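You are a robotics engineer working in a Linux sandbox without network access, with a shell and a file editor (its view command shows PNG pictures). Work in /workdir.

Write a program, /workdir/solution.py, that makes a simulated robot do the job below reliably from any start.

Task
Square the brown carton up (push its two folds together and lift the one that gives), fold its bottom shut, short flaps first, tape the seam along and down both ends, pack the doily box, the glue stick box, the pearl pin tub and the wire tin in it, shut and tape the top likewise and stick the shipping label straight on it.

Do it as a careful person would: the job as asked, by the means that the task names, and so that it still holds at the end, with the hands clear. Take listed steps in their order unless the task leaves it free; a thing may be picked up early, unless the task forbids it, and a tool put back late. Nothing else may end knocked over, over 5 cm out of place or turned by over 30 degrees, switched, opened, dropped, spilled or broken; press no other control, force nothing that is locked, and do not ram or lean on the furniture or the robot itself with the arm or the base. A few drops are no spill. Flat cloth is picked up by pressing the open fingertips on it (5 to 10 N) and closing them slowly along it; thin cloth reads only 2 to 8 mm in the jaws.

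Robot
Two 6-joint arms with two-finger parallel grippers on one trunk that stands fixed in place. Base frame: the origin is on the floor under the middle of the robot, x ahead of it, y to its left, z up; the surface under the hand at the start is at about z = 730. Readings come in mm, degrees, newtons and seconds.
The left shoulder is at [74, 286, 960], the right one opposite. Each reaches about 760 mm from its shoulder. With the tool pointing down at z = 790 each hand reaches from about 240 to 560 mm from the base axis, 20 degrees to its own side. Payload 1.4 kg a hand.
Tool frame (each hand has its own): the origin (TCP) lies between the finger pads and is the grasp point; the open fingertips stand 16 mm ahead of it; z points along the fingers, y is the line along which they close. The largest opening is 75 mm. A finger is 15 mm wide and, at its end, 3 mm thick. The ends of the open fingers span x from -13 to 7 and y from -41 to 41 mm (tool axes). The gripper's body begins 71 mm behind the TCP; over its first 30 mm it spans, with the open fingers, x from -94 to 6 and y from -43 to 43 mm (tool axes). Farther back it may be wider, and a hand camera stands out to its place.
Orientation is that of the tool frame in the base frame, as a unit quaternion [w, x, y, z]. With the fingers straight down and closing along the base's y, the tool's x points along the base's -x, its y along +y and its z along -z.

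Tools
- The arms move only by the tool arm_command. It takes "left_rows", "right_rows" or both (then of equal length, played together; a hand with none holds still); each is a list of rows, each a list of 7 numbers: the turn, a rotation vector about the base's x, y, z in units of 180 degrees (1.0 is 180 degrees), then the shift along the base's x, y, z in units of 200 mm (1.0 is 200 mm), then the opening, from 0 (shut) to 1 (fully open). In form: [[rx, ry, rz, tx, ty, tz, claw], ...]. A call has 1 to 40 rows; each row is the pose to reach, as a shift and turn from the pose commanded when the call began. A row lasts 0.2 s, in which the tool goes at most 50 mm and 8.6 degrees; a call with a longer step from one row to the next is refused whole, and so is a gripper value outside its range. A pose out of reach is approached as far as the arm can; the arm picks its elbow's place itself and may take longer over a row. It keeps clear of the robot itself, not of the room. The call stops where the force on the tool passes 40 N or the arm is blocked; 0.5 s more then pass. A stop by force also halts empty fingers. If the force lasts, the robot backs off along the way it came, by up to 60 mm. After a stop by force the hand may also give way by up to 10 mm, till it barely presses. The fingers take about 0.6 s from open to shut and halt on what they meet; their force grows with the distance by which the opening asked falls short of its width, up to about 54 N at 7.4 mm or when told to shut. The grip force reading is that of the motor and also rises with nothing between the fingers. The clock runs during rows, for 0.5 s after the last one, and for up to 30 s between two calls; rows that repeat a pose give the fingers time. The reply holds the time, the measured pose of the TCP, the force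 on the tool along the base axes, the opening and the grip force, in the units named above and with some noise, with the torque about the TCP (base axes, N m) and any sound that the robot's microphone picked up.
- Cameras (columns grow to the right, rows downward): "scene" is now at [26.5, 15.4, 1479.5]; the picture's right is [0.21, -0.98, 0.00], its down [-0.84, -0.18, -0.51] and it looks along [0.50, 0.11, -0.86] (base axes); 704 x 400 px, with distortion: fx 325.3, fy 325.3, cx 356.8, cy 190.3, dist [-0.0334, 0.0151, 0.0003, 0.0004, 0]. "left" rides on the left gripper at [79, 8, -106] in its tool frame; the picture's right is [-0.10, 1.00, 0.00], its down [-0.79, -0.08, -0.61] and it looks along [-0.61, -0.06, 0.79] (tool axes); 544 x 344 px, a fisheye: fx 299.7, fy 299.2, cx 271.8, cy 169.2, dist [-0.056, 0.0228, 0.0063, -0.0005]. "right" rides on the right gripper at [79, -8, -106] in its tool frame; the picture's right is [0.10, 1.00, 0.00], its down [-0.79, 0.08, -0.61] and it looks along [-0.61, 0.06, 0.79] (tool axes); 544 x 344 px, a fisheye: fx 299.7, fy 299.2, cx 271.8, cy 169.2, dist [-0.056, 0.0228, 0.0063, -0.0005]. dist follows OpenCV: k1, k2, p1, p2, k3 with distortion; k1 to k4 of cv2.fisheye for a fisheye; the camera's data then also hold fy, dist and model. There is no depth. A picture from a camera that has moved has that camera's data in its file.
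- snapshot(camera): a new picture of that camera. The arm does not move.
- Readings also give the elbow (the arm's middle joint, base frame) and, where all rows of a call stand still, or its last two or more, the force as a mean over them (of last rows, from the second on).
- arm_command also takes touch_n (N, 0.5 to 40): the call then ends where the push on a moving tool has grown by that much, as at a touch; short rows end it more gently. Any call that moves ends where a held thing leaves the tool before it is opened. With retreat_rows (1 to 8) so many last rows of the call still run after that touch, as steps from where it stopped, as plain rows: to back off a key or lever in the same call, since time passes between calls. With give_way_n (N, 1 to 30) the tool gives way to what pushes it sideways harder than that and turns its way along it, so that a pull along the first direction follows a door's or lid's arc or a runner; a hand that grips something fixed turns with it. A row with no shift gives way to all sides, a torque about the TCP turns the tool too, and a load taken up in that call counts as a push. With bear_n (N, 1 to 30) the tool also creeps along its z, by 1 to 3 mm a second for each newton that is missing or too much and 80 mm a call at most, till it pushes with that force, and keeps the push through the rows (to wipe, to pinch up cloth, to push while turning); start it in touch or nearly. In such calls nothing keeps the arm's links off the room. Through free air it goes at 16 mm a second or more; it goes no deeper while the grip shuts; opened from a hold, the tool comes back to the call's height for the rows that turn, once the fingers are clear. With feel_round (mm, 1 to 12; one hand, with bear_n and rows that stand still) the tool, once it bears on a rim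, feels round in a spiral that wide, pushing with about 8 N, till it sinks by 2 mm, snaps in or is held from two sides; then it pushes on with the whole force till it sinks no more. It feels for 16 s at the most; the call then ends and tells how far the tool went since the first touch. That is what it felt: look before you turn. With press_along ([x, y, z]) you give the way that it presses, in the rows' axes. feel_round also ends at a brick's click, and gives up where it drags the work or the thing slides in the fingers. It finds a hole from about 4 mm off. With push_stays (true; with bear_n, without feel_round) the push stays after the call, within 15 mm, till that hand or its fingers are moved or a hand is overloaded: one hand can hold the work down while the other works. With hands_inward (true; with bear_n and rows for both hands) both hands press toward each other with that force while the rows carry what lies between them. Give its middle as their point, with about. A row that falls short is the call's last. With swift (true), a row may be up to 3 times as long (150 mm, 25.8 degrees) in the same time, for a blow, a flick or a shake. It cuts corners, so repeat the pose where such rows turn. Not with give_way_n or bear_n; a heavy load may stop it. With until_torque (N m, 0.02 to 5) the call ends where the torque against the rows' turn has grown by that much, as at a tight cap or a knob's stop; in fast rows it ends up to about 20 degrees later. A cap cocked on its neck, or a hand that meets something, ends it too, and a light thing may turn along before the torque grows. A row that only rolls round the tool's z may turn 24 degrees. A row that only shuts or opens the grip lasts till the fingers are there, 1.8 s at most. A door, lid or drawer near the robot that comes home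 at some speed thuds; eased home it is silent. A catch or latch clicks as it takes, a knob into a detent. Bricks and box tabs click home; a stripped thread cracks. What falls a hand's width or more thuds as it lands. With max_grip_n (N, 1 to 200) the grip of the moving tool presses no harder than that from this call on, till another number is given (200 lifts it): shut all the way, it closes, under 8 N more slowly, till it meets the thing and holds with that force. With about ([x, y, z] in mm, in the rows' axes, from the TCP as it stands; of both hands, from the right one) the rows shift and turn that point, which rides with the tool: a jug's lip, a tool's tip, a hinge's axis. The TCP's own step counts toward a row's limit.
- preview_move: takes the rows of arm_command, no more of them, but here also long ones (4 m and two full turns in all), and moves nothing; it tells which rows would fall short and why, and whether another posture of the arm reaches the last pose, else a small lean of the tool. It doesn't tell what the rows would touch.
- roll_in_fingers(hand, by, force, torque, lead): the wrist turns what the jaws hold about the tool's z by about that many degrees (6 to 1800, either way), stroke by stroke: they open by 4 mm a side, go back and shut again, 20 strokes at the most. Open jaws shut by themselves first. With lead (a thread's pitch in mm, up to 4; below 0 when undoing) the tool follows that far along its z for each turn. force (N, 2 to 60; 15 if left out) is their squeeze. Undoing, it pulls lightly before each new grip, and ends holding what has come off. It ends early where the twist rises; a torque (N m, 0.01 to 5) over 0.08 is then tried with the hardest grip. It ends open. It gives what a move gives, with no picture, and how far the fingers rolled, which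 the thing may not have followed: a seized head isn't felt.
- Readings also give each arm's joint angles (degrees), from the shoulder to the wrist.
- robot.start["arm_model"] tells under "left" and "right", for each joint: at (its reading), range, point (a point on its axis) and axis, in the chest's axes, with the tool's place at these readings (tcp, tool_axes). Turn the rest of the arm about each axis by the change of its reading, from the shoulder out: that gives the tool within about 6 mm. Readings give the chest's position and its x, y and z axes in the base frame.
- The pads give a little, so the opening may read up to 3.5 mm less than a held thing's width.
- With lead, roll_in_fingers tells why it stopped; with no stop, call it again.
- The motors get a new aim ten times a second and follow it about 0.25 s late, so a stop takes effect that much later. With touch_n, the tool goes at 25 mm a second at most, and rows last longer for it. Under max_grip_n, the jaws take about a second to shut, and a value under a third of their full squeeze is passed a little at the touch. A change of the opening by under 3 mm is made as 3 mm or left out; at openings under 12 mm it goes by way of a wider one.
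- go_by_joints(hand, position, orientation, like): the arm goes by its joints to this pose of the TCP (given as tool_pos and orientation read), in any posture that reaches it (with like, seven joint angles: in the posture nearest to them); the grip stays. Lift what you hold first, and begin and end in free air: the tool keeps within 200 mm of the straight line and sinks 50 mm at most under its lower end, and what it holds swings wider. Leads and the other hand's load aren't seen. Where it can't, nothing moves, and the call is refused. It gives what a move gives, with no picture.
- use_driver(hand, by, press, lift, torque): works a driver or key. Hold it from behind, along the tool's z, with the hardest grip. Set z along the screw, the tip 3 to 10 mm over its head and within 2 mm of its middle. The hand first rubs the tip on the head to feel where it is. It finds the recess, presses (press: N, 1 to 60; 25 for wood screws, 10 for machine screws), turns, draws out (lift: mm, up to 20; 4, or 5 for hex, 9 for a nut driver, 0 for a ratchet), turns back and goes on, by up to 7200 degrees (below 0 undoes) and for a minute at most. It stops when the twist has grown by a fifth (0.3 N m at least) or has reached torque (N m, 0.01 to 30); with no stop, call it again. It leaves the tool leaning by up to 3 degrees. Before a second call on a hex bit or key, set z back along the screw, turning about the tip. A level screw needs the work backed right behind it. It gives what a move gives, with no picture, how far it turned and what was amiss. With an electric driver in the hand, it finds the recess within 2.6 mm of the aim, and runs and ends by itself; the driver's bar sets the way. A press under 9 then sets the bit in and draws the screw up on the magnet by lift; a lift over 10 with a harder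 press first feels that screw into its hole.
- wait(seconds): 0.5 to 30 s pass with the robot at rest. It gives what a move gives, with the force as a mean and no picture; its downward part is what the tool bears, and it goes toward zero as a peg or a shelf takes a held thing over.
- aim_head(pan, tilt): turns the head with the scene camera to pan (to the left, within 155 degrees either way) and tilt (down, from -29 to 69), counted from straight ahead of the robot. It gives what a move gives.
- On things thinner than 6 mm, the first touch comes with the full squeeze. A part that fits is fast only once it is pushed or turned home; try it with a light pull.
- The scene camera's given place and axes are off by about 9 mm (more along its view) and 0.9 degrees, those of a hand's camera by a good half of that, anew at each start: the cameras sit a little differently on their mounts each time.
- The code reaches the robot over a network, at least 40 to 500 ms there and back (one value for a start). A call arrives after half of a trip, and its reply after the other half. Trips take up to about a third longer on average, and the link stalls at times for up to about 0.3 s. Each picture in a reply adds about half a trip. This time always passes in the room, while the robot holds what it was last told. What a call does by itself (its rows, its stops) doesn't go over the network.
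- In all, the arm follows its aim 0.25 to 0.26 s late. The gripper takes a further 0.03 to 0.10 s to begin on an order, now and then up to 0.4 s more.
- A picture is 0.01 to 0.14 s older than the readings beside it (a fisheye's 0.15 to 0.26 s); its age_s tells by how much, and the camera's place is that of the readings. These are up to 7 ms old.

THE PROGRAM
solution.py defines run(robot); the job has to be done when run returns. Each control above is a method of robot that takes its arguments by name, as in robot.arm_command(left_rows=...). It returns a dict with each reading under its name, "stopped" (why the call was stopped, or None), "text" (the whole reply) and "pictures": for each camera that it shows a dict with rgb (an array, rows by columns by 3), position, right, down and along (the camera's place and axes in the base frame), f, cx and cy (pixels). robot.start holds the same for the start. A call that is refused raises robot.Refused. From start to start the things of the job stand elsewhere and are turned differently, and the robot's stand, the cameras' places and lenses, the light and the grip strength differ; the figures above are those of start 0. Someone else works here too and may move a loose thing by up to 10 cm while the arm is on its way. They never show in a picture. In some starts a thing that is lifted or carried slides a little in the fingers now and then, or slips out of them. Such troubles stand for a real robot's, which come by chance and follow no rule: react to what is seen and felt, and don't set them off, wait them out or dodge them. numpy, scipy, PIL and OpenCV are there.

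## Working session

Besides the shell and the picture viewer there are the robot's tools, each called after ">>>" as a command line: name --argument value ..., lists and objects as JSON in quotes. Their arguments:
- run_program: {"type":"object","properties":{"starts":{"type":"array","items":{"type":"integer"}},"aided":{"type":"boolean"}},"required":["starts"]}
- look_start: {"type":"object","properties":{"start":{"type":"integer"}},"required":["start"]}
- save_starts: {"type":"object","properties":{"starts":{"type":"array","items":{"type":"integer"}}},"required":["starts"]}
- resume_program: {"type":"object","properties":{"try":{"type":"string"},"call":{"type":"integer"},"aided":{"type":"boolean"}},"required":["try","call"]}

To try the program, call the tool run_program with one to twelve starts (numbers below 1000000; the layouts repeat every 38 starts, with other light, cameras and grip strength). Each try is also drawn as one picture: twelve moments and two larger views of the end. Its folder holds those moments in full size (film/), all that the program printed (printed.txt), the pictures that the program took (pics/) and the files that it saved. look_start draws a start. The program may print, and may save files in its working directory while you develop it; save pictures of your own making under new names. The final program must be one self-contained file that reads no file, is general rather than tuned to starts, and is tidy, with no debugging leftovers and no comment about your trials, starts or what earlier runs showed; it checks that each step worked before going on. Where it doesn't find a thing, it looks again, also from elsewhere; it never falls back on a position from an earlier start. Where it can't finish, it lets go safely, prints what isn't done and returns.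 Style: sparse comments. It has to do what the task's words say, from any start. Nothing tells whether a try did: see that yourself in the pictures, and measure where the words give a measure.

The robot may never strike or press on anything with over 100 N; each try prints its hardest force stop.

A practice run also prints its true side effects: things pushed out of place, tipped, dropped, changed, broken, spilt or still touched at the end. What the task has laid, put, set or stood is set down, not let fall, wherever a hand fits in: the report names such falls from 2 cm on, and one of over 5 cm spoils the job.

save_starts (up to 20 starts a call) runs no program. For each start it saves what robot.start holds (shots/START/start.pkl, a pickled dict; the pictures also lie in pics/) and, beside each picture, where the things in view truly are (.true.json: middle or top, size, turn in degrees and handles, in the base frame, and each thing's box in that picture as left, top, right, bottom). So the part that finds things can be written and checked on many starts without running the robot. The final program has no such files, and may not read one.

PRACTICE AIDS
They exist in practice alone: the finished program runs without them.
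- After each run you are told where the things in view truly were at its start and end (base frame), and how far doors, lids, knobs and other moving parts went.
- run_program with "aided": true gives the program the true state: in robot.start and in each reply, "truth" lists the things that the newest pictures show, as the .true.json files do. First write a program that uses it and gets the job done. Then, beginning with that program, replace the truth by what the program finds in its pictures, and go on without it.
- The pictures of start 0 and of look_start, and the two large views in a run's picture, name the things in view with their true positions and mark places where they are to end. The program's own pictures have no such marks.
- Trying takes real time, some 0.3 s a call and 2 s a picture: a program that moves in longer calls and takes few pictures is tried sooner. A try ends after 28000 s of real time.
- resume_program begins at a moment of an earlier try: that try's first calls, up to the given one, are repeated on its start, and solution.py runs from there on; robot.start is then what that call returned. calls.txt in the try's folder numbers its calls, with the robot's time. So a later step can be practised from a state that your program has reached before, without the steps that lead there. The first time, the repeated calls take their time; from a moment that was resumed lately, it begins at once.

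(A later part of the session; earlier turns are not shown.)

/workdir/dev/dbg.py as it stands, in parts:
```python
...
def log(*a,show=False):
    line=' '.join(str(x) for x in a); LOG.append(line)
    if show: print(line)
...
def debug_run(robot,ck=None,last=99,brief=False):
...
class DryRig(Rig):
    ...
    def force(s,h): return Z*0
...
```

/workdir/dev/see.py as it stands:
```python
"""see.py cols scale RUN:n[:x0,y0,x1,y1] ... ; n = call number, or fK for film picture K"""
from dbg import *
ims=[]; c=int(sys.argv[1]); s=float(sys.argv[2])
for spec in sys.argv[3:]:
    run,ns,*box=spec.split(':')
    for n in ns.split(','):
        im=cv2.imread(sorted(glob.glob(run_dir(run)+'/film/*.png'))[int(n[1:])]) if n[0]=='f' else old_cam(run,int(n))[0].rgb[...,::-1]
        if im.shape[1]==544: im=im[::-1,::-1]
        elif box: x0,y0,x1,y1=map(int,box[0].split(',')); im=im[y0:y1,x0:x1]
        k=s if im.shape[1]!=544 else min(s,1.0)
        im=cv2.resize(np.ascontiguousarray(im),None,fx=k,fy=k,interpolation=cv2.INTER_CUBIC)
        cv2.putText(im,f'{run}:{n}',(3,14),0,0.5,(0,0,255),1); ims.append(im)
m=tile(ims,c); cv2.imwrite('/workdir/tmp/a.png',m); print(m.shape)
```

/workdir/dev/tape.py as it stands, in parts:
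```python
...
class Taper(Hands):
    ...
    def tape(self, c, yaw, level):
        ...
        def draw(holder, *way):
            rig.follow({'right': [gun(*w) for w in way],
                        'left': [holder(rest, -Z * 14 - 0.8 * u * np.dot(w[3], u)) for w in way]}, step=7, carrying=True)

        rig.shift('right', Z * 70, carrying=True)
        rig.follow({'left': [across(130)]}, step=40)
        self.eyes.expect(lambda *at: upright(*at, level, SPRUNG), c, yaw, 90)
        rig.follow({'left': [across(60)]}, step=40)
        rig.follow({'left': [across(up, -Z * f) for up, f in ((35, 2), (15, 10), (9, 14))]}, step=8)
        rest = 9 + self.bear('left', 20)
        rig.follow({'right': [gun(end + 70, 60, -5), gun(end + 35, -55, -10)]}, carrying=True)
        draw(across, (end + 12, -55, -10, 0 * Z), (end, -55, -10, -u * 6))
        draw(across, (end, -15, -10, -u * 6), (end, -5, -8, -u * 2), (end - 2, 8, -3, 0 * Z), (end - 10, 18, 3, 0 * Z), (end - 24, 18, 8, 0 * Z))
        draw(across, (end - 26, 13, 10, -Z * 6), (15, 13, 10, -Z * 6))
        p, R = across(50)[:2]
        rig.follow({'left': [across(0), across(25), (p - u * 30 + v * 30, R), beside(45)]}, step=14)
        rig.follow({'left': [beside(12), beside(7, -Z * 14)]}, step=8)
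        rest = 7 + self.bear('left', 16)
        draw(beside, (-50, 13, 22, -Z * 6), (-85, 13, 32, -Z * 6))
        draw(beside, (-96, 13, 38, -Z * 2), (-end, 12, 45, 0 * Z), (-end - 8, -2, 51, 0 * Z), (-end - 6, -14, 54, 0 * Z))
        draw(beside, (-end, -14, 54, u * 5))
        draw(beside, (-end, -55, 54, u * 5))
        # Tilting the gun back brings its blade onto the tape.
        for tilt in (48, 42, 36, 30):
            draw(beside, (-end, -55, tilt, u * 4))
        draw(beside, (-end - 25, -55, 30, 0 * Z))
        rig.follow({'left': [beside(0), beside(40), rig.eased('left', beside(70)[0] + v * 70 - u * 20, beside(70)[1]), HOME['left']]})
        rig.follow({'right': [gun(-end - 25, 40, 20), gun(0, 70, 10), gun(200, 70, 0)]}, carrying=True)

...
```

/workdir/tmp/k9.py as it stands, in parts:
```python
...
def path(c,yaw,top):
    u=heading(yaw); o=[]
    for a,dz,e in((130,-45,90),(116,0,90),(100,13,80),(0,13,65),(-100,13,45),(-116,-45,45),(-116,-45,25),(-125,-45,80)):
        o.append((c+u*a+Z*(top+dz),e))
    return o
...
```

>>> run_program --starts '[2]' --aided true

```text
start 2: the program ran to its end; ended at 923 s after 486 calls; force stops 0; side effects: none; picture: runs/094_start2/film.png
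truly, at the start (base frame, mm): brown carton middle [386.0, 0.0, 732.0], turned -88.0 degrees; doily box middle [496.0, 194.0, 746.0], turned -64.0 degrees; brown carton inside top [347.0, -1.0, 803.0], turned -88.0 degrees; glue stick box middle [346.0, 247.0, 741.0], turned -36.0 degrees; pearl pin tub middle [630.0, -142.0, 747.0], turned 127.0 degrees; wire tin middle [788.0, -315.0, 743.0], turned 159.0 degrees; shipping label middle [539.0, 330.0, 805.0], turned -91.0 degrees; doily ruffle middle [202.0, 558.0, 769.0], turned -16.0 degrees; doily ruffle middle [285.0, 574.0, 769.0], turned 31.0 degrees; doily ruffle middle [186.0, 643.0, 769.0], turned -157.0 degrees; doily ruffle middle [268.0, 659.0, 769.0], turned -110.0 degrees; ribbon bow middle [390.0, 595.0, 762.0], turned 101.0 degrees; teal tape gun middle [497.0, -400.0, 759.0], turned 16.0 degrees; pick board middle [277.0, 617.0, 743.0], turned -79.0 degrees; doily ruffle middle [351.0, 675.0, 769.0], turned -63.0 degrees; brown carton right bottom flap middle [315.0, -173.0, 734.0], turned to -0.0 degrees (shut 90.0, open 0.0)
truly, at the end (base frame, mm): brown carton middle [475.0, 1.0, 777.0], turned -49.0 degrees; shipping label middle [404.0, -64.0, 826.0], turned -137.0 degrees; doily ruffle middle [202.0, 558.0, 769.0], turned -16.0 degrees; doily ruffle middle [285.0, 574.0, 769.0], turned 31.0 degrees; ribbon bow middle [390.0, 595.0, 762.0], turned 101.0 degrees; doily ruffle middle [186.0, 643.0, 769.0], turned -157.0 degrees; doily ruffle middle [268.0, 659.0, 769.0], turned -110.0 degrees; pick board middle [277.0, 617.0, 743.0], turned -79.0 degrees; teal tape gun middle [494.0, -401.0, 759.0], turned 16.0 degrees; doily ruffle middle [351.0, 675.0, 769.0], turned -63.0 degrees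; label feeder middle [565.0, 330.0, 767.0], turned -91.0 degrees; brown carton back wall middle [371.0, -99.0, 777.0], turned to 92.7 degrees (shut 90.0, open 0.0); brown carton back top flap middle [398.0, -75.0, 823.0], turned to 90.1 degrees (shut 90.0, open 0.0); brown carton right top flap middle [465.0, -100.0, 819.0], turned to 89.9 degrees (shut 90.0, open 0.0); brown carton right wall middle [490.0, -126.0, 777.0], turned to 87.3 degrees (shut 90.0, open 0.0); brown carton left wall middle [355.0, 27.0, 777.0], turned to 87.3 degrees (shut 90.0, open 0.0)
truly, parts that move: brown carton right bottom flap turns from 90 (shut) to 0 (open) degrees: -0 at the start, -0 to 164.1 on the way, 89.7 at the end; brown carton left wall turns from 90 (shut) to 0 (open) degrees: 2 at the start, 2 to 135 on the way, 87.3 at the end; brown carton left bottom flap turns from 90 (shut) to 0 (open) degrees: 0 at the start, -5.7 to 101.1 on the way, 89.7 at the end; brown carton left top flap turns from 90 (shut) to 0 (open) degrees: 0 at the start, -5.8 to 97.6 on the way, 89.9 at the end; brown carton front bottom flap turns from 90 (shut) to 0 (open) degrees: 0 at the start, -0.2 to 90.6 on the way, 90 at the end; brown carton front top flap turns from 90 (shut) to 0 (open) degrees: 0 at the start, -12.4 to 90.4 on the way, 90.2 at the end; brown carton back wall turns from 90 (shut) to 0 (open) degrees: 178 at the start, 45 to 178 on the way, 92.7 at the end; brown carton back bottom flap turns from 90 (shut) to 0 (open) degrees: 0 at the start, -1.9 to 90.4 on the way, 90 at the end
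 gun ready call 134 t218 | c[368, -92, 846] y-44 t90 bbf=50 btf=2 fbf=53 lbf=89 lw=87 rbf=92
== 5 taping the bottom call 190 t316 | c[368, -92, 846] y-44 t90 bbf=50 fbf=53 lbf=89 lw=87 rbf=92
@244 taped [1.0, 1.0, 0.8] 0.2s
== 6 turning the carton over call 244 t434 | c[367, -94, 846] y-44 t90 bbf=90 btf=-2 fbf=90 lbf=90 lw=87 rbf=92
== 7 packing the glue stick box call 265 t483 | c[403, 51, 777] y-44 t90 bbf=90 fbf=90 lbf=90 lw=87 rbf=90
  #278 stow:151<pack:209 {'touch_n': 8} L [386.7  31.1 770.9] F[-2.4  0.9  3.5] o39.3   {'the left forearm leant on something, up to 7 N': ''}
  #279 stow:155<pack:209 {'max_grip_n': 200} L [389.8  28.2 769.7] F[ 0.5 -0.9  3.6] o48.5   {'the left forearm leant on something, up to 8 N': ''}
  #280 stow:157<pack:209  L [364.7   8.8 946.3] F[-0.6  0.3 -0.9] o48.5   {'the left forearm leant on something, up to 8 N': ''}
== 8 packing the doily box call 284 t516 | c[403, 51, 777] y-44 t90 bbf=90 fbf=90 lbf=90 lw=87 rbf=90 | glue -17,37,18 y-1 t0
== 9 packing the wire tin call 303 t550 | c[405, 54, 777] y-44 t90 bbf=90 fbf=90 lbf=90 lw=87 rbf=90 | doily -21,-20,23 y1 t3 | glue -16,36,18 y0 t0
== 10 packing the pearl pin tub call 323 t585 | c[405, 54, 777] y-44 t90 bbf=90 fbf=90 lbf=90 lw=87 rbf=90 | doily -22,-20,23 y1 t0 | glue -16,36,18 y0 t0 | wire -64,-13,52 y10 t0
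== 11 folding the top shut call 342 t619 | c[405, 54, 777] y-44 t90 bbf=90 fbf=90 lbf=90 lw=87 rbf=90 | doily -22,-20,23 y1 t0 | glue -16,36,18 y0 t0 | pearl -1,-12,56 y-68 t0 | wire -64,-13,52 y10 t0
== 12 taping the top call 386 t703 | c[480, 4, 777] y-46 t90 bbf=90 btf=53 fbf=90 ftf=50 lbf=90 ltf=89 lw=87 rbf=90 rtf=89 | doily -21,-18,23 y2 t0 | glue -15,37,18 y0 t0 | pearl 0,-10,56 y-67 t0 | wire -63,-12,52 y11 t0
@438 taped [1.0, 1.0, 0.06] 0.3s
== 13 putting the tape gun back call 438 t820 | c[480, 4, 777] y-46 t90 bbf=90 btf=90 fbf=90 ftf=90 lbf=90 ltf=90 lw=87 rbf=90 rtf=90 | doily -21,-18,23 y2 t0 | glue -15,37,18 y0 t0 | pearl 0,-10,56 y-67 t0 | wire -63,-12,52 y11 t0
== 14 sticking the label on call 453 t842 | c[480, 4, 777] y-46 t90 bbf=90 btf=90 fbf=90 ftf=90 lbf=90 ltf=90 lw=87 rbf=90 rtf=90 | doily -21,-18,23 y2 t0 | glue -15,37,18 y0 t0 | pearl 0,-10,56 y-67 t0 | wire -63,-12,52 y11 t0
@486 label_seen [-4.84, 1.0] 0.1s
== done call 486 t922 c[475, 1, 777] y-49 t90 bbf=90 btf=90 fbf=90 ftf=90 lbf=90 ltf=90 lw=87 rbf=90 rtf=90 | doily -15,-14,23 y5 t0 | glue -12,42,18 y3 t0 | pearl 5,-4,56 y-64 t0 | wire -58,-9,52 y14 t0 | shipping -1,-25,96 y-88 t0
```

View /workdir/runs/094_start2/film.png

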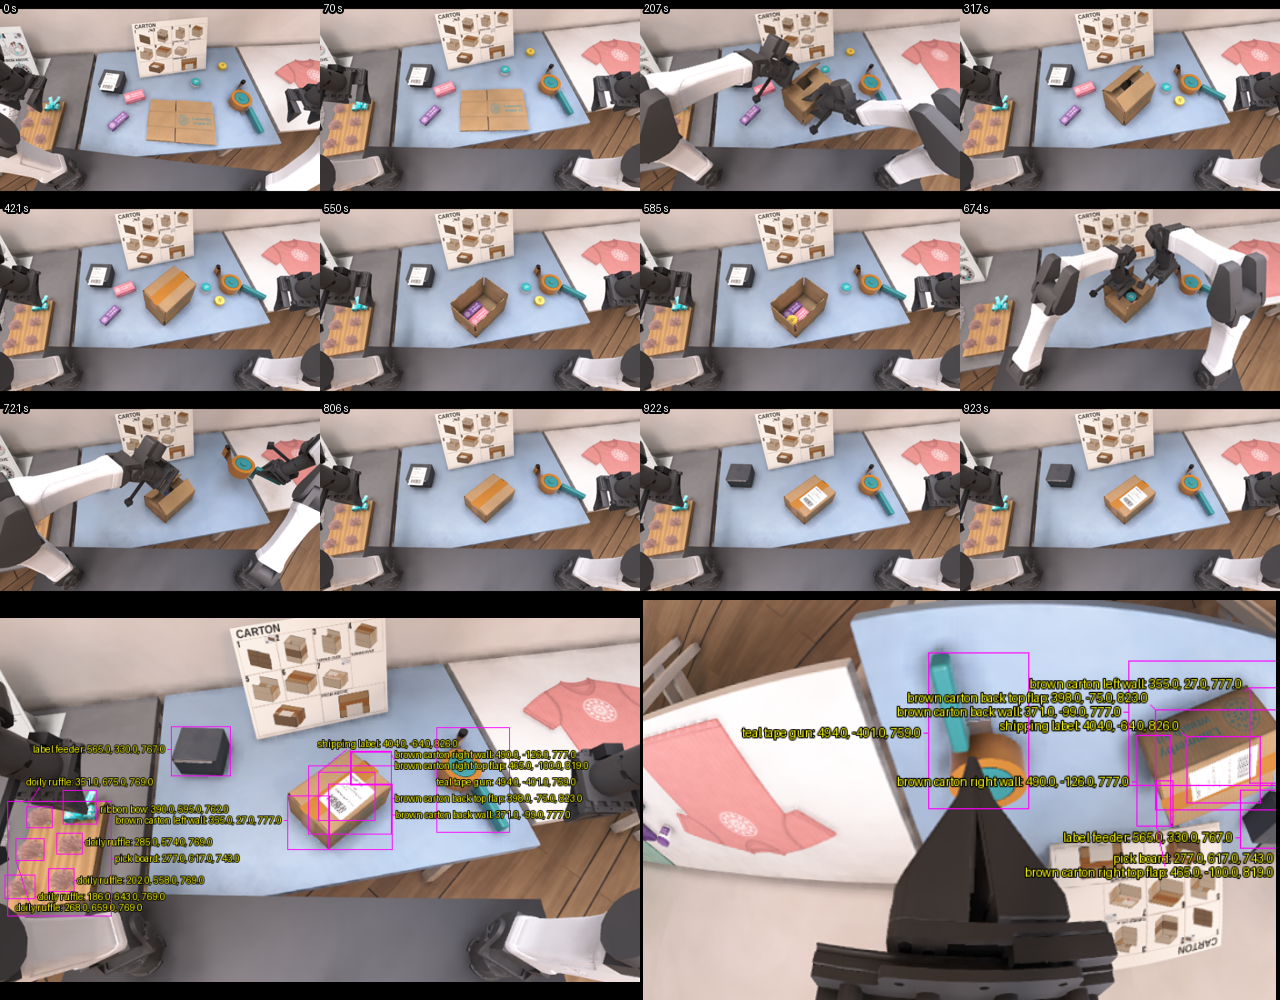

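```bash
cd /workdir/dev; grep -n "^@\|^  ?\|^  ~\|HEARD\|^==" ../runs/094_start2/log.txt | cut -c1-190 | sed -n 1,200p | grep -v "locate" | cut -d: -f2- | head -120; python3 - <<'E'
import pickle
V=pickle.load(open('/workdir/runs/094_start2/views.pkl','rb'))
print([(n,v['name'],v['where']) for n,v in V.items() if n>425 or 235<n<246])
E
```

```text
== 0 finding the things call 0 t0 | c[386, 0, 732] y-88 t0
@61 solve 0.89 [  8.  -18.4  -0.7   5.8  -7.7  -7.7   0.    0.9  -0.5   5.4   1.3  -9.5   0.6   0.2  -0.1  -4.6  -0.5  -3.6  -0.5   0.3   0.3   0.6   0.2  -1.   -3.5  -1.4   1.   -9.9   4
== 1 squaring the carton up call 62 t70 | c[386, 0, 732] y-88 t0 lw=2
@63 carton [387.6  -5.3] -88.0 skew 2.0 [] agree 0.88 err [ 1.6 -5.3] 0.3 0.0 | c[386, 0, 732] y-88 t0 lw=2 0.1s
@63 squaring_place (array([368., -10., 730.]), -88.0) 0.1s
@66 expect [0.  0.4 0. ] c[386, 0, 732] y-88 t0 lw=2
@72 carton [376.   -8.5] -88.3 skew 2.0 [] agree 0.88 err [ 2.  -4.5] -3.8 0.0 | c[374, -4, 732] y-88 t0 lw=2 0.1s
@72 squaring_place (array([368., -10., 730.]), -88.0) 0.1s
@75 expect [0.2 0.  0. ] c[374, -4, 732] y-88 t0 lw=2
@87 carton [376.5  -9. ] -88.3 skew 81.3 [] agree 0.88 err [ 2.5 -6. ] -0.3 0.8 | c[374, -3, 732] y-88 t0 lw=80 0.1s
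== 2 standing the carton up call 87 t128 | c[374, -3, 732] y-88 t0 lw=80
@88 carton [376.2  -9. ] -88.0 skew 81.3 [] agree 0.88 err [ 2.2 -6. ] 0.0 0.8 | c[374, -3, 732] y-88 t0 lw=80 0.1s
@90 expect [-0.2 -0.2 -0.1] c[374, -3, 732] y-88 t0 lw=80
@99 carton [411.3 -49.5] -45.0 skew 76.3 [-1.5  3.   0.   2.2] agree 0.76 err [ 5.6 -4.7] 0.0 -0.9 | c[345, -83, 846] y-45 t90 lw=77 0.1s
== 3 folding the bottom shut call 99 t151 | c[345, -83, 846] y-45 t90 lw=77
@100 carton [411.3 -49.4] -44.6 skew 76.6 [-0.5  2.5  0.   2.2] agree 0.76 err [ 5.6 -4.7] 0.4 -0.6 | c[345, -83, 846] y-45 t90 lw=77 0.1s
@102 expect [-0.2  0.4 -0.4] c[345, -83, 846] y-45 t90 lw=77
  ~ fold right False 28 1 [-3.7  2.7 -0.1] [ 4.4 -2.7  5.5]
  ~ fold right False 45 3 [-3.8  3.6 -0.4] [ 3.  -0.5  5.1]
  ~ fold right False 110 8 [-3.8  4.5 -0.6] [-2.5 -0.9  2.9]
  ~ fold left False 28 4 [-2.1  0.4 -0.4] [-6.4  5.5  1. ]
  ~ fold left False 45 11 [-1.9  0.  -0.9] [-5.2  4.4  1.7]
  ~ fold left False 92 24 [ 0.2 -2.7 -0.2] [-2.3  2.4  6.6]
  ~ fold right True 28 -1 [-0.1 -4.6 -1.6] [-5.7 -6.4  3.5]
  ~ fold right True 45 -1 [ 0.7 -4.3 -1.6] [-4.7 -4.2  5.8]
  ~ fold right True 90 5 [ 8.4  2.8 -3.8] [-5.3 -7.1 13.2]
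  ~ far 15.028742354413481
  ~ fold left True 28 -9 [0.1 0.3 2. ] [5.5 3.5 2. ]
  ~ fold left True 45 -12 [ 0.7 -0.1  1.6] [1.6 2.7 5.4]
  ~ fold left True 90 -9 [-0.1 -1.5  0.7] [-3.6  2.9 15.8]
@134 carton [422.8 -49.3] -44.4 skew 85.3 [90.  90.  54.2 59.5] agree 0.81 err [ 2.5 -6.5] -0.4 -2.0 | c[368, -92, 846] y-44 t90 bbf=50 btf=2 fbf=53 lbf=89 lw=87 rbf=92 0.1s
== 4 getting the tape gun ready call 134 t218 | c[368, -92, 846] y-44 t90 bbf=50 btf=2 fbf=53 lbf=89 lw=87 rbf=92
@135 parking (array([ 516.1, -421. ,  730. ]), 56) 0.2s
@140 confirm pearl pin tub  err [ 1.3 -7.7] 0.0
@145 spot (array([ 508., -256.,  730.]), 5.623188354946268, 25) 0.2s
@154 confirm wire tin  err [ 0.4 -9.9] 0.0
@159 spot None 0.7s
@168 confirm wire tin  err [  0.9 -10.5] 0.0
@172 spot (array([ 428., -320.,  730.]), -3.09615648258407, 75) 0.2s
@180 confirm tape gun  err [-0.5 -4.7] -0.2
== 5 taping the bottom call 190 t316 | c[368, -92, 846] y-44 t90 bbf=50 fbf=53 lbf=89 lw=87 rbf=92
@191 carton [422.6 -49.3] -44.3 skew 85.2 [90. 90. 54. 72.] agree 0.77 err [ 2.4 -6.5] -0.3 -2.0 | c[368, -92, 846] y-44 t90 bbf=50 fbf=53 lbf=89 lw=87 rbf=92 0.1s
@195 confirm tape gun  err [-2.5 -6.2] 0.0
@201 expect [0.8 0.  0.7] c[368, -92, 846] y-44 t90 bbf=50 fbf=53 lbf=89 lw=87 rbf=92
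  #211 HEARD rip draw:109<tape:120
  #212 HEARD rip, rip, rip draw:109<tape:121
  #216 HEARD rip, rip, rip draw:109<tape:126
  ? #217 draw:109<tape:127 margin 27 gap -6 plate 111
  #218 HEARD rip draw:109<tape:128
  #219 HEARD rip draw:109<tape:129
  #221 HEARD snap draw:109<tape:132
@235 carton [421.7 -50.9] -43.9 skew 85.2 [90.  90.  90.  89.2] agree 0.79 err [ 2.5 -6.1] 0.1 -2.1 | c[367, -94, 846] y-44 t90 bbf=90 btf=-3 fbf=90 lbf=90 lw=87 rbf=92 0.1s
@244 taped [1.0, 1.0, 0.8] 0.2s
== 6 turning the carton over call 244 t434 | c[367, -94, 846] y-44 t90 bbf=90 btf=-2 fbf=90 lbf=90 lw=87 rbf=92
@245 carton [422.2 -50.9] -44.5 skew 85.6 [] agree 0.79 err [ 3.  -6.1] -0.5 -1.7 | c[367, -94, 846] y-44 t90 bbf=90 btf=-2 fbf=90 lbf=90 lw=87 rbf=92 0.0s
@245 carton [456.7 -25.6] -44.7 skew 86.7 [] agree 0.57 err [37.5 19.2] -0.7 -0.6 | c[367, -94, 846] y-44 t90 bbf=90 btf=-2 fbf=90 lbf=90 lw=87 rbf=92 0.0s
@245 carton [456.6 -25.3] -44.5 skew 86.7 [] agree 0.57 err [37.4 19.5] -0.5 -0.6 | c[367, -94, 846] y-44 t90 bbf=90 btf=-2 fbf=90 lbf=90 lw=87 rbf=92 0.2s
@247 expect [ 1.1  2.2 -0.7] c[367, -94, 846] y-44 t90 bbf=90 btf=-2 fbf=90 lbf=90 lw=87 rbf=92
@254 carton [396.2 -62.5] -43.4 skew 89.1 [] agree 0.54 err [-27.8 -30.5] -1.4 1.9 | c[424, -32, 875] y-42 t180 bbf=90 btf=-2 fbf=90 lbf=90 lw=87 rbf=91 0.1s
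@254 carton [396.2 -62.5] -43.4 skew 89.1 [] agree 0.54 err [-27.8 -30.5] -1.4 1.9 | c[424, -32, 875] y-42 t180 bbf=90 btf=-2 fbf=90 lbf=90 lw=87 rbf=91 0.3s
@254 carton [428.5 -40.8] -41.7 skew 94.9 [] agree 0.84 err [ 4.5 -8.8] 0.3 7.7 | c[424, -32, 875] y-42 t180 bbf=90 btf=-2 fbf=90 lbf=90 lw=87 rbf=91 0.0s
@256 expect [-0.2 -0.2  0.2] c[424, -32, 875] y-42 t180 bbf=90 fbf=90 lbf=90 lw=87 rbf=91
@265 carton [357.8  -7.2] -44.4 skew 90.2 [] agree 0.77 err [ 2.  -4.3] -0.4 -2.6 | c[403, 51, 777] y-44 t90 bbf=90 fbf=90 lbf=90 lw=87 rbf=90 0.1s
@265 carton [387.2  18.5] -41.2 skew 88.5 [] agree 0.65 err [31.5 21.5] 2.8 -4.3 | c[403, 51, 777] y-44 t90 bbf=90 fbf=90 lbf=90 lw=87 rbf=90 0.0s
== 7 packing the glue stick box call 265 t483 | c[403, 51, 777] y-44 t90 bbf=90 fbf=90 lbf=90 lw=87 rbf=90
@266 carton [361.8  -7.1] -44.1 skew 92.2 [0.  3.8 0.  4. ] agree 0.87 err [ 6.  -4.1] -0.1 -0.6 | c[403, 51, 777] y-44 t90 bbf=90 fbf=90 lbf=90 lw=87 rbf=90 0.1s
@270 confirm glue stick box  err [ 4.6 -3.8] -0.5
@276 expect [-0.4 -0.6  0.3] c[403, 51, 777] y-44 t90 bbf=90 fbf=90 lbf=90 lw=87 rbf=90
@283 packed True 0.1s
== 8 packing the doily box call 284 t516 | c[403, 51, 777] y-44 t90 bbf=90 fbf=90 lbf=90 lw=87 rbf=90 | glue -17,37,18 y-1 t0
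@285 carton [362.4  -7.2] -44.8 skew 91.9 [-1.   3.   1.2  4.5] agree 0.87 err [ 6.7 -4.3] -0.8 -0.9 | c[403, 51, 777] y-44 t90 bbf=90 fbf=90 lbf=90 lw=87 rbf=90 0.2s
@289 confirm doily box  err [ 3.6 -1.9] -0.8
@295 expect [-1.3 -0.4  0.5] c[403, 51, 777] y-44 t90 bbf=90 fbf=90 lbf=90 lw=87 rbf=90
@302 packed True 0.1s
== 9 packing the wire tin call 303 t550 | c[405, 54, 777] y-44 t90 bbf=90 fbf=90 lbf=90 lw=87 rbf=90 | doily -21,-20,23 y1 t3 | glue -16,36,18 y0 t0
@304 carton [364.2  -4.8] -44.2 skew 92.0 [-0.2  3.   1.   4.5] agree 0.86 err [ 6.4 -4.8] -0.2 -0.8 | c[405, 54, 777] y-44 t90 bbf=90 fbf=90 lbf=90 lw=87 rbf=90 0.2s
@308 confirm wire tin  err [-0.  -7.5] 0.0
@315 expect [-0.8  0.4  0.1] c[405, 54, 777] y-44 t90 bbf=90 fbf=90 lbf=90 lw=87 rbf=90
@322 packed True 0.1s
== 10 packing the pearl pin tub call 323 t585 | c[405, 54, 777] y-44 t90 bbf=90 fbf=90 lbf=90 lw=87 rbf=90 | doily -22,-20,23 y1 t0 | glue -16,36,18 y0 t0 | wire -64,-13,52 y10 t0
@324 carton [364.6  -4.9] -44.2 skew 92.8 [1.  3.5 4.  4.2] agree 0.87 err [ 6.9 -5. ] -0.2 -0.0 | c[405, 54, 777] y-44 t90 bbf=90 fbf=90 lbf=90 lw=87 rbf=90 0.2s
@328 confirm pearl pin tub  err [-0.5 -6.6] 0.0
@334 expect [-1.5  0.   0.6] c[405, 54, 777] y-44 t90 bbf=90 fbf=90 lbf=90 lw=87 rbf=90
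@341 packed True 0.1s
== 11 folding the top shut call 342 t619 | c[405, 54, 777] y-44 t90 bbf=90 fbf=90 lbf=90 lw=87 rbf=90 | doily -22,-20,23 y1 t0 | glue -16,36,18 y0 t0 | pearl -1,-12,56 y-68 t0 | wire -64
@343 carton [364.1  -4.9] -44.1 skew 91.8 [-1.2  3.   0.   4. ] agree 0.86 err [ 6.4 -4.9] -0.1 -1.0 | c[405, 54, 777] y-44 t90 bbf=90 fbf=90 lbf=90 lw=87 rbf=90 0.2s
@345 expect [-2.4 -0.6 -0.2] c[405, 54, 777] y-44 t90 bbf=90 fbf=90 lbf=90 lw=87 rbf=90
@352 carton [435.6 -56.7] -45.2 skew 92.0 [1.2 3.2 0.  4. ] agree 0.86 err [ 5.8 -5.5] -0.2 -0.8 | c[478, 2, 777] y-45 t90 bbf=90 fbf=90 lbf=90 lw=87 rbf=90 0.2s
@354 expect [0.2 1.1 0.1] c[478, 2, 777] y-45 t90 bbf=90 fbf=90 lbf=90 lw=87 rbf=90
  ~ fold right False 28 -8 [-0.7 -1.5  0.7] [ 4.6 -2.   3.9]
  ~ fold right False 45 -5 [-0.7 -1.2  1.2] [ 3.5 -1.2  5. ]
  ~ fold right False 110 -4 [-1.2  0.3  0.3] [ 0.1 -0.7  4.6]
  ~ fold left False 28 7 [-0.6  2.1 -0.1] [-5.9  4.2  1.9]
  ~ fold left False 45 14 [ 0.   1.6 -0.2] [-6.7  5.6  0.8]
  ~ fold left False 92 26 [ 1.3 -0.3 -0. ] [1.1 0.2 8. ]
  ~ fold right True 28 -8 [-2.1 -3.6 -0. ] [-6.5 -4.2  3.4]
  ~ fold right True 45 -9 [-1.6 -3.1  0.3] [-3.  -3.4  5.1]
  ~ fold right True 90 -7 [ 1.4 -2.3  0.2] [1.5 0.  4.8]
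  ~ far 1.7391749954050084
  ~ fold left True 28 -11 [2.6 0.5 2.4] [4.3 3.8 2.4]
  ~ fold left True 45 -16 [2.4 0.4 1.8] [2.7 1.8 5.8]
  ~ fold left True 90 -12 [ 1.5 -0.3 -0.3] [-5.6  6.7 24.1]
@386 carton [434.8 -55.6] -46.0 skew 90.8 [90.  90.  60.2 65. ] agree 0.66 err [ 4.  -7.3] -0.0 -2.0 | c[480, 4, 777] y-46 t90 bbf=90 btf=53 fbf=90 ftf=50 lbf=90 ltf=89 lw=87 rbf=90 rtf=
== 12 taping the top call 386 t703 | c[480, 4, 777] y-46 t90 bbf=90 btf=53 fbf=90 ftf=50 lbf=90 ltf=89 lw=87 rbf=90 rtf=89 | doily -21,-18,23 y2 t0 | glue -15,37,18 y0 t0 | pearl 0,-10,5
@387 carton [434.2 -55.2] -46.1 skew 90.8 [90. 90. 58. 64.] agree 0.66 err [ 3.4 -7. ] -0.1 -2.0 | c[480, 4, 777] y-46 t90 bbf=90 btf=53 fbf=90 ftf=50 lbf=90 ltf=89 lw=87 rbf=90 rtf=89 0
@391 confirm tape gun  err [-2.  -6.6] 0.0
@397 expect [ 2.1  2.1 -0.1] c[480, 4, 777] y-46 t90 bbf=90 btf=53 fbf=90 ftf=50 lbf=90 ltf=89 lw=87 rbf=90 rtf=89
  #402 HEARD rip draw:109<tape:119
  #403 HEARD snap, rip draw:109<tape:120
  #404 HEARD rip, rip, rip draw:109<tape:121
  #410 HEARD rip, rip, rip, rip draw:109<tape:126
  #412 HEARD rip draw:109<tape:128
  #413 HEARD rip, snap, rip draw:109<tape:129
  #415 HEARD snap draw:109<tape:132
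@429 carton [435.6 -55.9] -44.9 skew 91.6 [90. 90. 90. 90.] agree 0.72 err [ 4.8 -7.7] 1.1 -1.1 | c[480, 4, 777] y-46 t90 bbf=90 btf=90 fbf=90 ftf=90 lbf=90 ltf=90 lw=87 rbf=90 rtf=90 0.
@438 taped [1.0, 1.0, 0.06] 0.3s
== 13 putting the tape gun back call 438 t820 | c[480, 4, 777] y-46 t90 bbf=90 btf=90 fbf=90 ftf=90 lbf=90 ltf=90 lw=87 rbf=90 rtf=90 | doily -21,-18,23 y2 t0 | glue -15,37,18 y0 t0 | pe
@442 confirm tape gun  err [-1.4 -5.5] -1.0
== 14 sticking the label on call 453 t842 | c[480, 4, 777] y-46 t90 bbf=90 btf=90 fbf=90 ftf=90 lbf=90 ltf=90 lw=87 rbf=90 rtf=90 | doily -21,-18,23 y2 t0 | glue -15,37,18 y0 t0 | pearl 
@454 carton [435.6 -55.8] -44.9 skew 91.6 [90. 90. 90. 90.] agree 0.72 err [ 4.8 -7.5] 1.1 -1.1 | c[480, 4, 777] y-46 t90 bbf=90 btf=90 fbf=90 ftf=90 lbf=90 ltf=90 lw=87 rbf=90 rtf=90 0.
[(236, 'scene', 'view:35<look:44'), (239, 'left', 'view:35<taped:145'), (243, 'right', 'view:35<taped:145'), (245, 'scene', 'view:35<look:44'), (429, 'scene', 'view:35<look:44'), (430, 'scene', 'view:35<look:44'), (433, 'left', 'view:35<taped:145'), (437, 'right', 'view:35<taped:145'), (439, 'scene', 'view:35<look:44'), (442, 'right', 'view:35<confirm:108'), (453, 'scene', 'view:35<look:44'), (454, 'scene', 'view:35<look:44'), (455, 'scene', 'view:35<look:44'), (458, 'left', 'view:35<confirm:108'), (485, 'scene', 'view:35<look:44'), (486, 'scene', 'view:35<look:44')]
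```

```bash
cd /workdir/dev; python3 see.py 3 3 094:236,430,486:270,120,450,260 094:239,243 094:433,437; grep -n "#39[2-9] \|#4[01][0-9] \|#20[2-9] \|#21[0-9] \|#22[0-4] " ../runs/094_start2/log.txt | cut -d: -f2- | cut -c1-200
```

```text
(1260, 1632, 3)
  #202 tape:115<tape_seam:163  L [375.5  10.  963.7] F[ 1.1 -1.   1.1] o56.0   
  #203 tape:116<tape_seam:163  L [370.5  17.  898.3] F[-1.1 -0.7 14.9] o55.5   
  #204 bear:58<tape:117 {'seconds': 0.5} L [370.4  17.1 898.2] F[ 0.1  0.9 16.6] o55.5 R [ 506.7 -474.5  906.7] F[ 0.5 -0.4 -5. ] o21.9   
  #205 bear:62<tape:117  L [369.8  16.5 897.9] F[-2.1  1.  16.4] o55.5   
  #206 bear:58<tape:117 {'seconds': 0.5} L [369.8  16.5 897.9] F[-1.4  1.8 17. ] o55.5 R [ 506.7 -474.5  906.8] F[ 0.8  0.  -4.6] o21.9   
  #207 bear:62<tape:117  L [369.7  16.5 897.6] F[-2.1  1.3 17.9] o55.5   
  #208 bear:58<tape:117 {'seconds': 0.5} L [369.7  16.5 897.6] F[-2.4  1.7 17.9] o55.5 R [ 506.9 -474.5  906.8] F[ 0.5  0.1 -4.4] o21.9   
  #209 tape:118<tape_seam:163  R [ 570.3 -196.4 1033.3] F[ 1.4 -0.9 -2.6] o21.9   
  #210 draw:109<tape:119  L [372.5  15.9 898.5] F[-6.4  4.9 19.1] o55.5 R [ 542.9 -170.3 1032.8] F[ 6.7 -6.  -3.7] o21.9   
  #211 HEARD rip draw:109<tape:120
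  #211 draw:109<tape:120  L [370.8  17.6 896.7] F[-4.1  4.3 20. ] o55.7 R [ 484.4 -113.5 1119. ] F[ 2.2  0.6 -3.4] o21.9   
  #212 HEARD rip, rip, rip draw:109<tape:121
  #212 draw:109<tape:121  L [371.   17.5 896.7] F[-3.7  3.2 19.3] o55.7 R [ 426.   -57.6 1106.5] F[ 2.2 -0.1  3. ] o21.9   
  #213 tape:123<tape_seam:163  L [427.   47.2 949.1] F[-0.8  0.4 -0.2] o0.0   
  #214 tape:124<tape_seam:163  L [425.3  51.8 901.9] F[-0.2  0.7 19.5] o0.0   
  #215 bear:58<tape:125 {'seconds': 0.5} L [425.   51.5 902. ] F[ 2.1  0.3 19. ] o0.0 R [ 425.7  -57.3 1106.5] F[2.3 0.9 3.2] o21.9   
  #216 HEARD rip, rip, rip draw:109<tape:126
  #216 draw:109<tape:126  L [424.6  51.4 901.7] F[ 0.9  0.9 18.6] o0.0 R [ 299.5   63.3 1090.3] F[ 0.3 -2.   0.2] o21.9   
  ? #217 draw:109<tape:127 margin 27 gap -6 plate 111
  #217 draw:109<tape:127  L [424.5  51.3 901.8] F[ 0.6  1.2 17.7] o0.0 R [ 228.5  134.7 1028.3] F[-0.1  0.9 -2.9] o21.9   
  #218 HEARD rip draw:109<tape:128
  #218 draw:109<tape:128  L [422.   51.4 901.2] F[ 4.4 -1.6 18.9] o0.0 R [ 233.3  127.5 1029. ] F[-4.6  6.4 -4.8] o21.9   
  #219 HEARD rip draw:109<tape:129
  #219 draw:109<tape:129  L [422.   51.3 901.3] F[ 3.7 -1.9 18.8] o0.0 R [234.  128.3 988.6] F[-4.8  4.6 -2. ] o21.9   
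  #220 draw:109<tape:132  L [422.4  50.6 901.8] F[ 0.4  0.3 16.3] o0.0 R [ 244.4  118.7 1000.9] F[-3.2  6.8 -4.7] o21.9   
  #221 HEARD snap draw:109<tape:132
  #221 draw:109<tape:132  L [422.4  50.6 901.8] F[ 2.3 -0.9 17.2] o0.0 R [ 256.6  108.4 1012.9] F[-3.2  3.5 -5.9] o21.9   
  #222 draw:109<tape:132  L [422.4  50.6 901.8] F[ 2.6 -0.6 16.4] o0.0 R [ 269.    97.1 1023.8] F[-5.5  6.7 -2.7] o21.9   
  #223 draw:109<tape:132  L [422.4  50.5 901.8] F[ 1.3 -0.3 18. ] o0.0 R [ 281.7   84.6 1034.1] F[-4.2  6.2 -3.7] o21.9   
  #224 draw:109<tape:133  L [423.7  50.2 901.8] F[ 1.6 -0.7 17.4] o0.0 R [ 263.4  102.  1032.9] F[-0.4 -1.9 -4.1] o21.9   
  #392 take_gun:55<tape_seam:162 {'touch_n': 15} R [ 506.4 -476.   767. ] F[ 0.3 -0.2  0.1] o54.3   
  #393 take_gun:59<tape_seam:162 {'max_grip_n': 200} R [ 506.4 -476.   767. ] F[1.  0.  2.4] o21.9   
  #394 take_gun:67<tape_seam:162  R [ 510.1 -475.4  840.2] F[-0.1 -0.5 -5.2] o21.9   
  #395 tape:112<tape_seam:163  R [ 509.7 -475.8  911.4] F[-0.9  1.5 -5.3] o21.9   
  #396 tape:113<tape_seam:163  L [388.5   5.4 962.9] F[ 0.3 -1.1  0.5] o56.2   
  #398 tape:115<tape_seam:163  L [392.    6.4 894.5] F[-0.8  0.2 -0.2] o56.2   
  #399 tape:116<tape_seam:163  L [382.7  14.3 829.1] F[-2.5  1.7 17.9] o55.7   
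  #400 bear:58<tape:117 {'seconds': 0.5} L [382.6  14.3 829.1] F[-3.   2.7 17.5] o55.7 R [ 509.6 -476.2  911.9] F[ 1.1  0.1 -5.2] o21.9   
  #401 tape:118<tape_seam:163  R [ 578.7 -206.9  964.4] F[-1.3 -0.4 -2.1] o21.9   
  #402 HEARD rip draw:109<tape:119
  #402 draw:109<tape:119  L [384.   12.2 830.7] F[-3.4  2.7 12. ] o55.9 R [ 550.6 -179.1  962.5] F[ 8.9 -6.2 -4.5] o21.9   
  #403 HEARD snap, rip draw:109<tape:120
  #403 draw:109<tape:120  L [383.   14.9 828.9] F[-0.7  0.1 15.3] o55.9 R [ 494.6 -122.  1047.9] F[ 0.8  0.2 -4.5] o21.9   
  #404 HEARD rip, rip, rip draw:109<tape:121
  #404 draw:109<tape:121  L [383.1  14.9 828.8] F[-1.3  0.9 15.4] o55.9 R [ 437.1  -64.9 1036.5] F[3.1 0.8 1.5] o21.9   
  #405 tape:123<tape_seam:163  L [441.1  42.1 877.2] F[-1.3 -0.7  0.7] o0.0   
  #406 tape:124<tape_seam:163  L [438.7  46.7 832.7] F[ 2.6  2.3 20.5] o0.0   
  #407 bear:58<tape:125 {'seconds': 0.5} L [438.6  46.7 832.7] F[ 2.4  2.1 20.3] o0.0 R [ 436.9  -64.2 1036.3] F[0.4 0.3 2.5] o21.9   
  #408 bear:62<tape:125  L [438.8  46.8 833. ] F[-0.5  1.9 18.4] o0.0   
  #409 bear:58<tape:125 {'seconds': 0.5} L [438.8  46.8 832.9] F[-0.6  1.8 18.4] o0.0 R [ 436.9  -64.2 1036.3] F[-0.2 -1.2  1.6] o21.9   
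  #410 HEARD rip, rip, rip, rip draw:109<tape:126
  #410 draw:109<tape:126  L [438.8  46.7 832.9] F[ 0.   2.3 18.8] o0.0 R [ 315.5   60.8 1020.7] F[-0.5 -2.1  1.6] o21.9   
  #411 draw:109<tape:127  L [438.8  46.7 832.9] F[ 0.7  0.8 18.5] o0.0 R [246.6 134.4 958.1] F[-1.1  0.1 -2.6] o21.9   
  #412 HEARD rip draw:109<tape:128
  #412 draw:109<tape:128  L [436.1  48.1 832. ] F[ 4.3 -1.7 19.8] o0.0 R [250.7 128.3 956.3] F[-5.3  7.4 -4.6] o21.9   
  #413 HEARD rip, snap, rip draw:109<tape:129
  #413 draw:109<tape:129  L [436.   48.  832.1] F[ 4.1 -1.9 18.8] o0.0 R [251.  129.6 915.8] F[-5.7  2.3 -1.5] o21.9   
  #414 draw:109<tape:132  L [437.   47.3 832.6] F[ 4.4  0.3 19.1] o0.0 R [261.1 120.  930.3] F[-3.6  6.3 -4.8] o21.9   
  #415 HEARD snap draw:109<tape:132
  #415 draw:109<tape:132  L [437.   47.3 832.7] F[ 4.1 -1.1 19.1] o0.0 R [272.  108.2 942.1] F[-2.6  4.7 -5.4] o21.9   
  #416 draw:109<tape:132  L [437.1  47.3 832.6] F[ 2.9 -1.3 18.9] o0.0 R [283.7  96.1 953.5] F[-6.3  5.5 -3.2] o21.9   
  #417 draw:109<tape:132  L [437.1  47.2 832.6] F[ 3.3 -0.6 19.7] o0.0 R [296.5  85.3 961.9] F[-5.7  5.8 -3.6] o21.9   
  #418 draw:109<tape:133  L [438.7  46.2 832.9] F[ 0.8  0.8 18.4] o0.0 R [278.6 100.5 962.3] F[-0.2 -2.7 -4.5] o21.9   
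  #419 tape:134<tape_seam:163  L [273.3 404.3 995.4] F[-2.4 -0.7 -0.9] o0.0   
```

View /workdir/tmp/a.png

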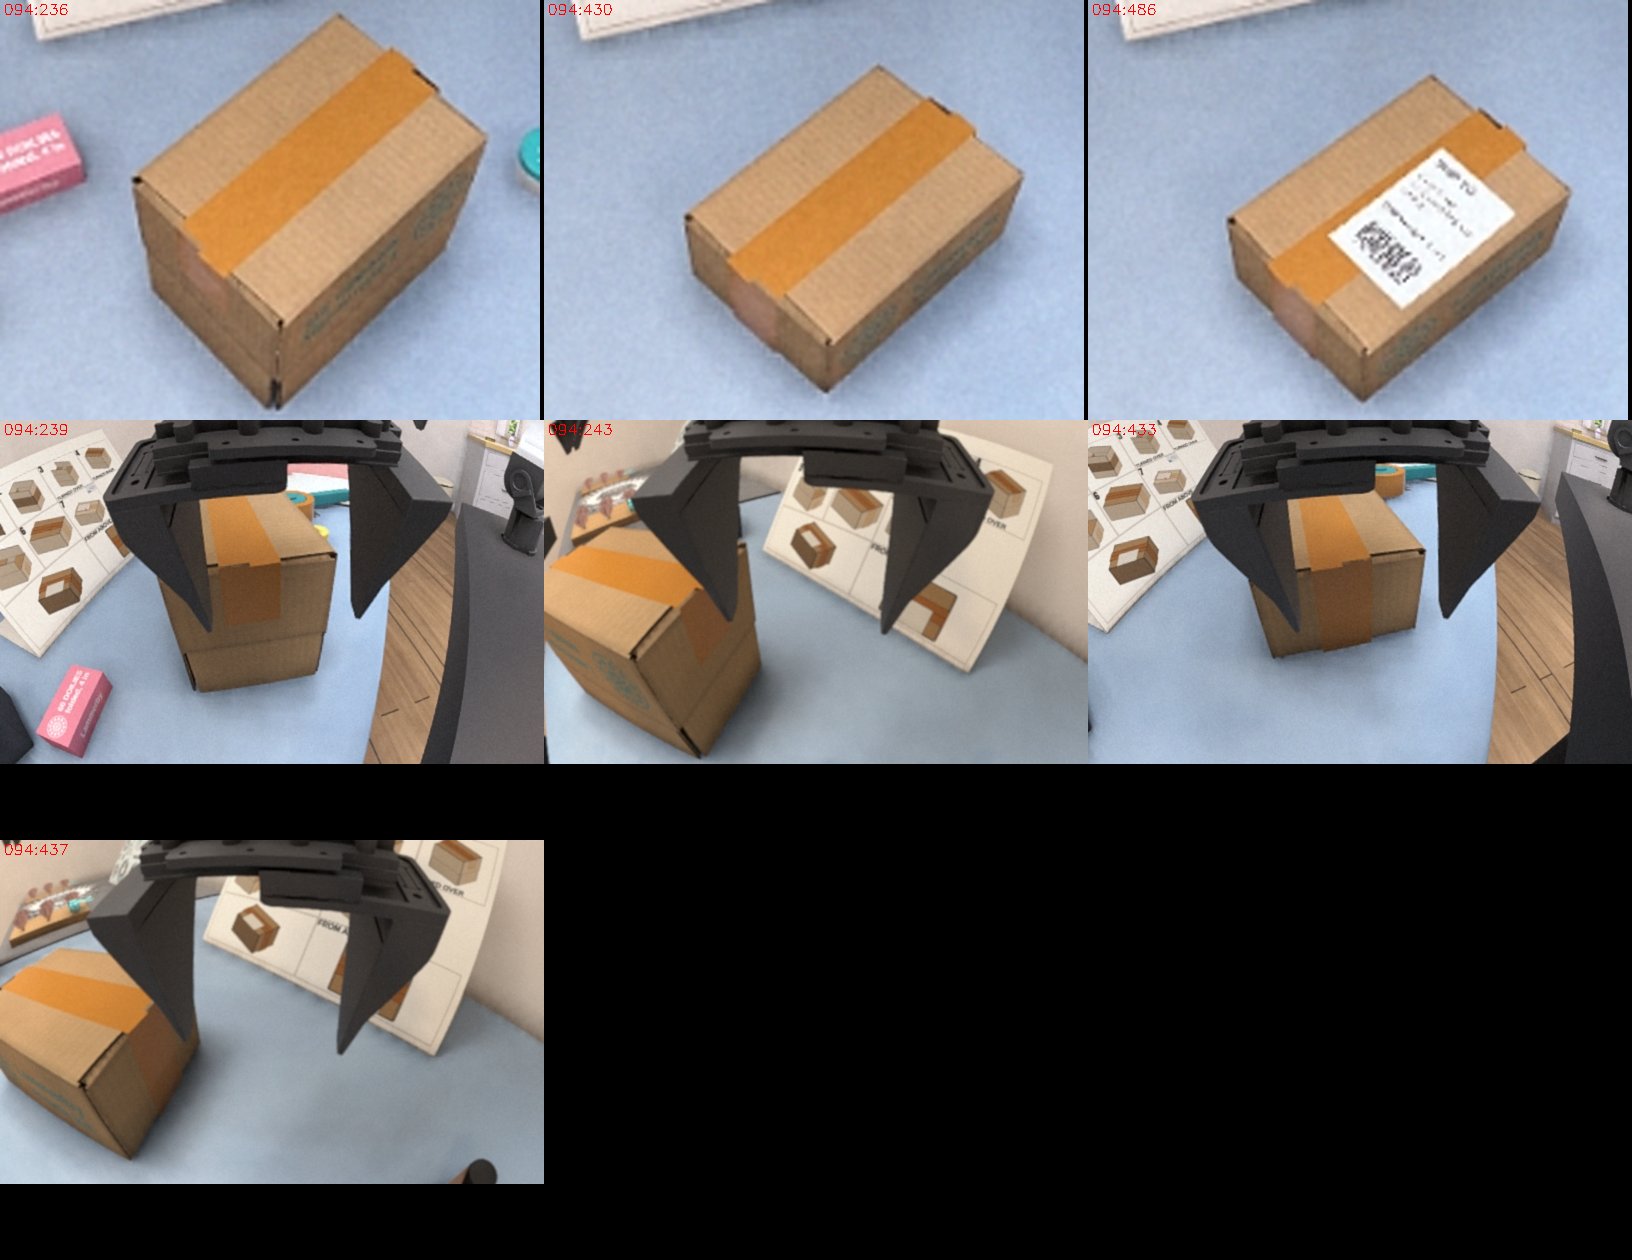

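```bash
cd /workdir/runs; grep -l snap */printed.txt */log.txt 2>/dev/null | tr '\n' ' '; echo; for f in $(grep -l "snap" */printed.txt | tail -12); do echo "-- $f"; grep -n "snap" $f | cut -c1-170 | head -8; done; cat 094_start2/calls.txt | sed -n '400,404p;412,416p' | cut -c1-300; ls 094_start2
```

```text
061_start2/printed.txt 062_start2/printed.txt 063_start2/printed.txt 065_start2/printed.txt 072_start2/printed.txt 083_start2/log.txt 094_start2/log.txt 
-- 061_start2/printed.txt
23:heard: snap
-- 062_start2/printed.txt
1:  #188 HEARD snap
-- 063_start2/printed.txt
1:  #188 HEARD snap
-- 065_start2/printed.txt
43:  #180 HEARD snap
-- 072_start2/printed.txt
4:  #403 HEARD snap, rip
16:  #418 HEARD rip, snap, rip
20:  #421 HEARD snap
400 726.9 s wait
401 733.6 s arm_command
402 736.7 s arm_command
403 742.3 s arm_command
404 746.5 s arm_command
412 768.7 s arm_command
413 770.6 s arm_command
414 771.8 s arm_command
415 773.1 s arm_command
416 774.3 s arm_command
calls.txt
ck_0.pkl
ck_1.pkl
ck_10.pkl
ck_11.pkl
ck_12.pkl
ck_13.pkl
ck_14.pkl
ck_2.pkl
ck_3.pkl
ck_4.pkl
ck_5.pkl
ck_6.pkl
ck_7.pkl
ck_8.pkl
ck_9.pkl
film
film.png
log.txt
pics
printed.txt
solution.py
views.pkl
```

```bash
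cd /workdir; cat > solution.py <<'E'
import sys; sys.path.insert(0,'/workdir/dev')
from dbg import *
import tape as T_
src=inspect.getsource(Taper.tape)
src=src.replace('''        draw(across, (end + 12, -55, -10, 0 * Z), (end, -55, -10, -u * 6))
        draw(across, (end, -15, -10, -u * 6),''','''        for a in (24,18,12,6): draw(across, (end + a, -55, -10, 0 * Z)); log('at',a,rig.heard,show=True); rig.heard=''
        for z in range(-55,-15,5): draw(across, (end, z, -10, -u * 6)); log('z',z,rig.heard,rig.force('right'),show=True); rig.heard=''
        draw(across, (end, -15, -10, -u * 6),''')
src=src.replace('''        draw(beside, (-end, -55, 54, u * 5))
''','''        for z in range(-20,-56,-5): draw(beside, (-end, z, 54, u * 5)); log('z',z,rig.heard,rig.force('right'),show=True); rig.heard=''
''')
import textwrap; ns=dict(vars(T_),log=log); exec(textwrap.dedent(src),ns); Taper.tape=ns['tape']
def run(robot): debug_run(robot,'094/12',last=12)
E
```

```text
(no output)
```

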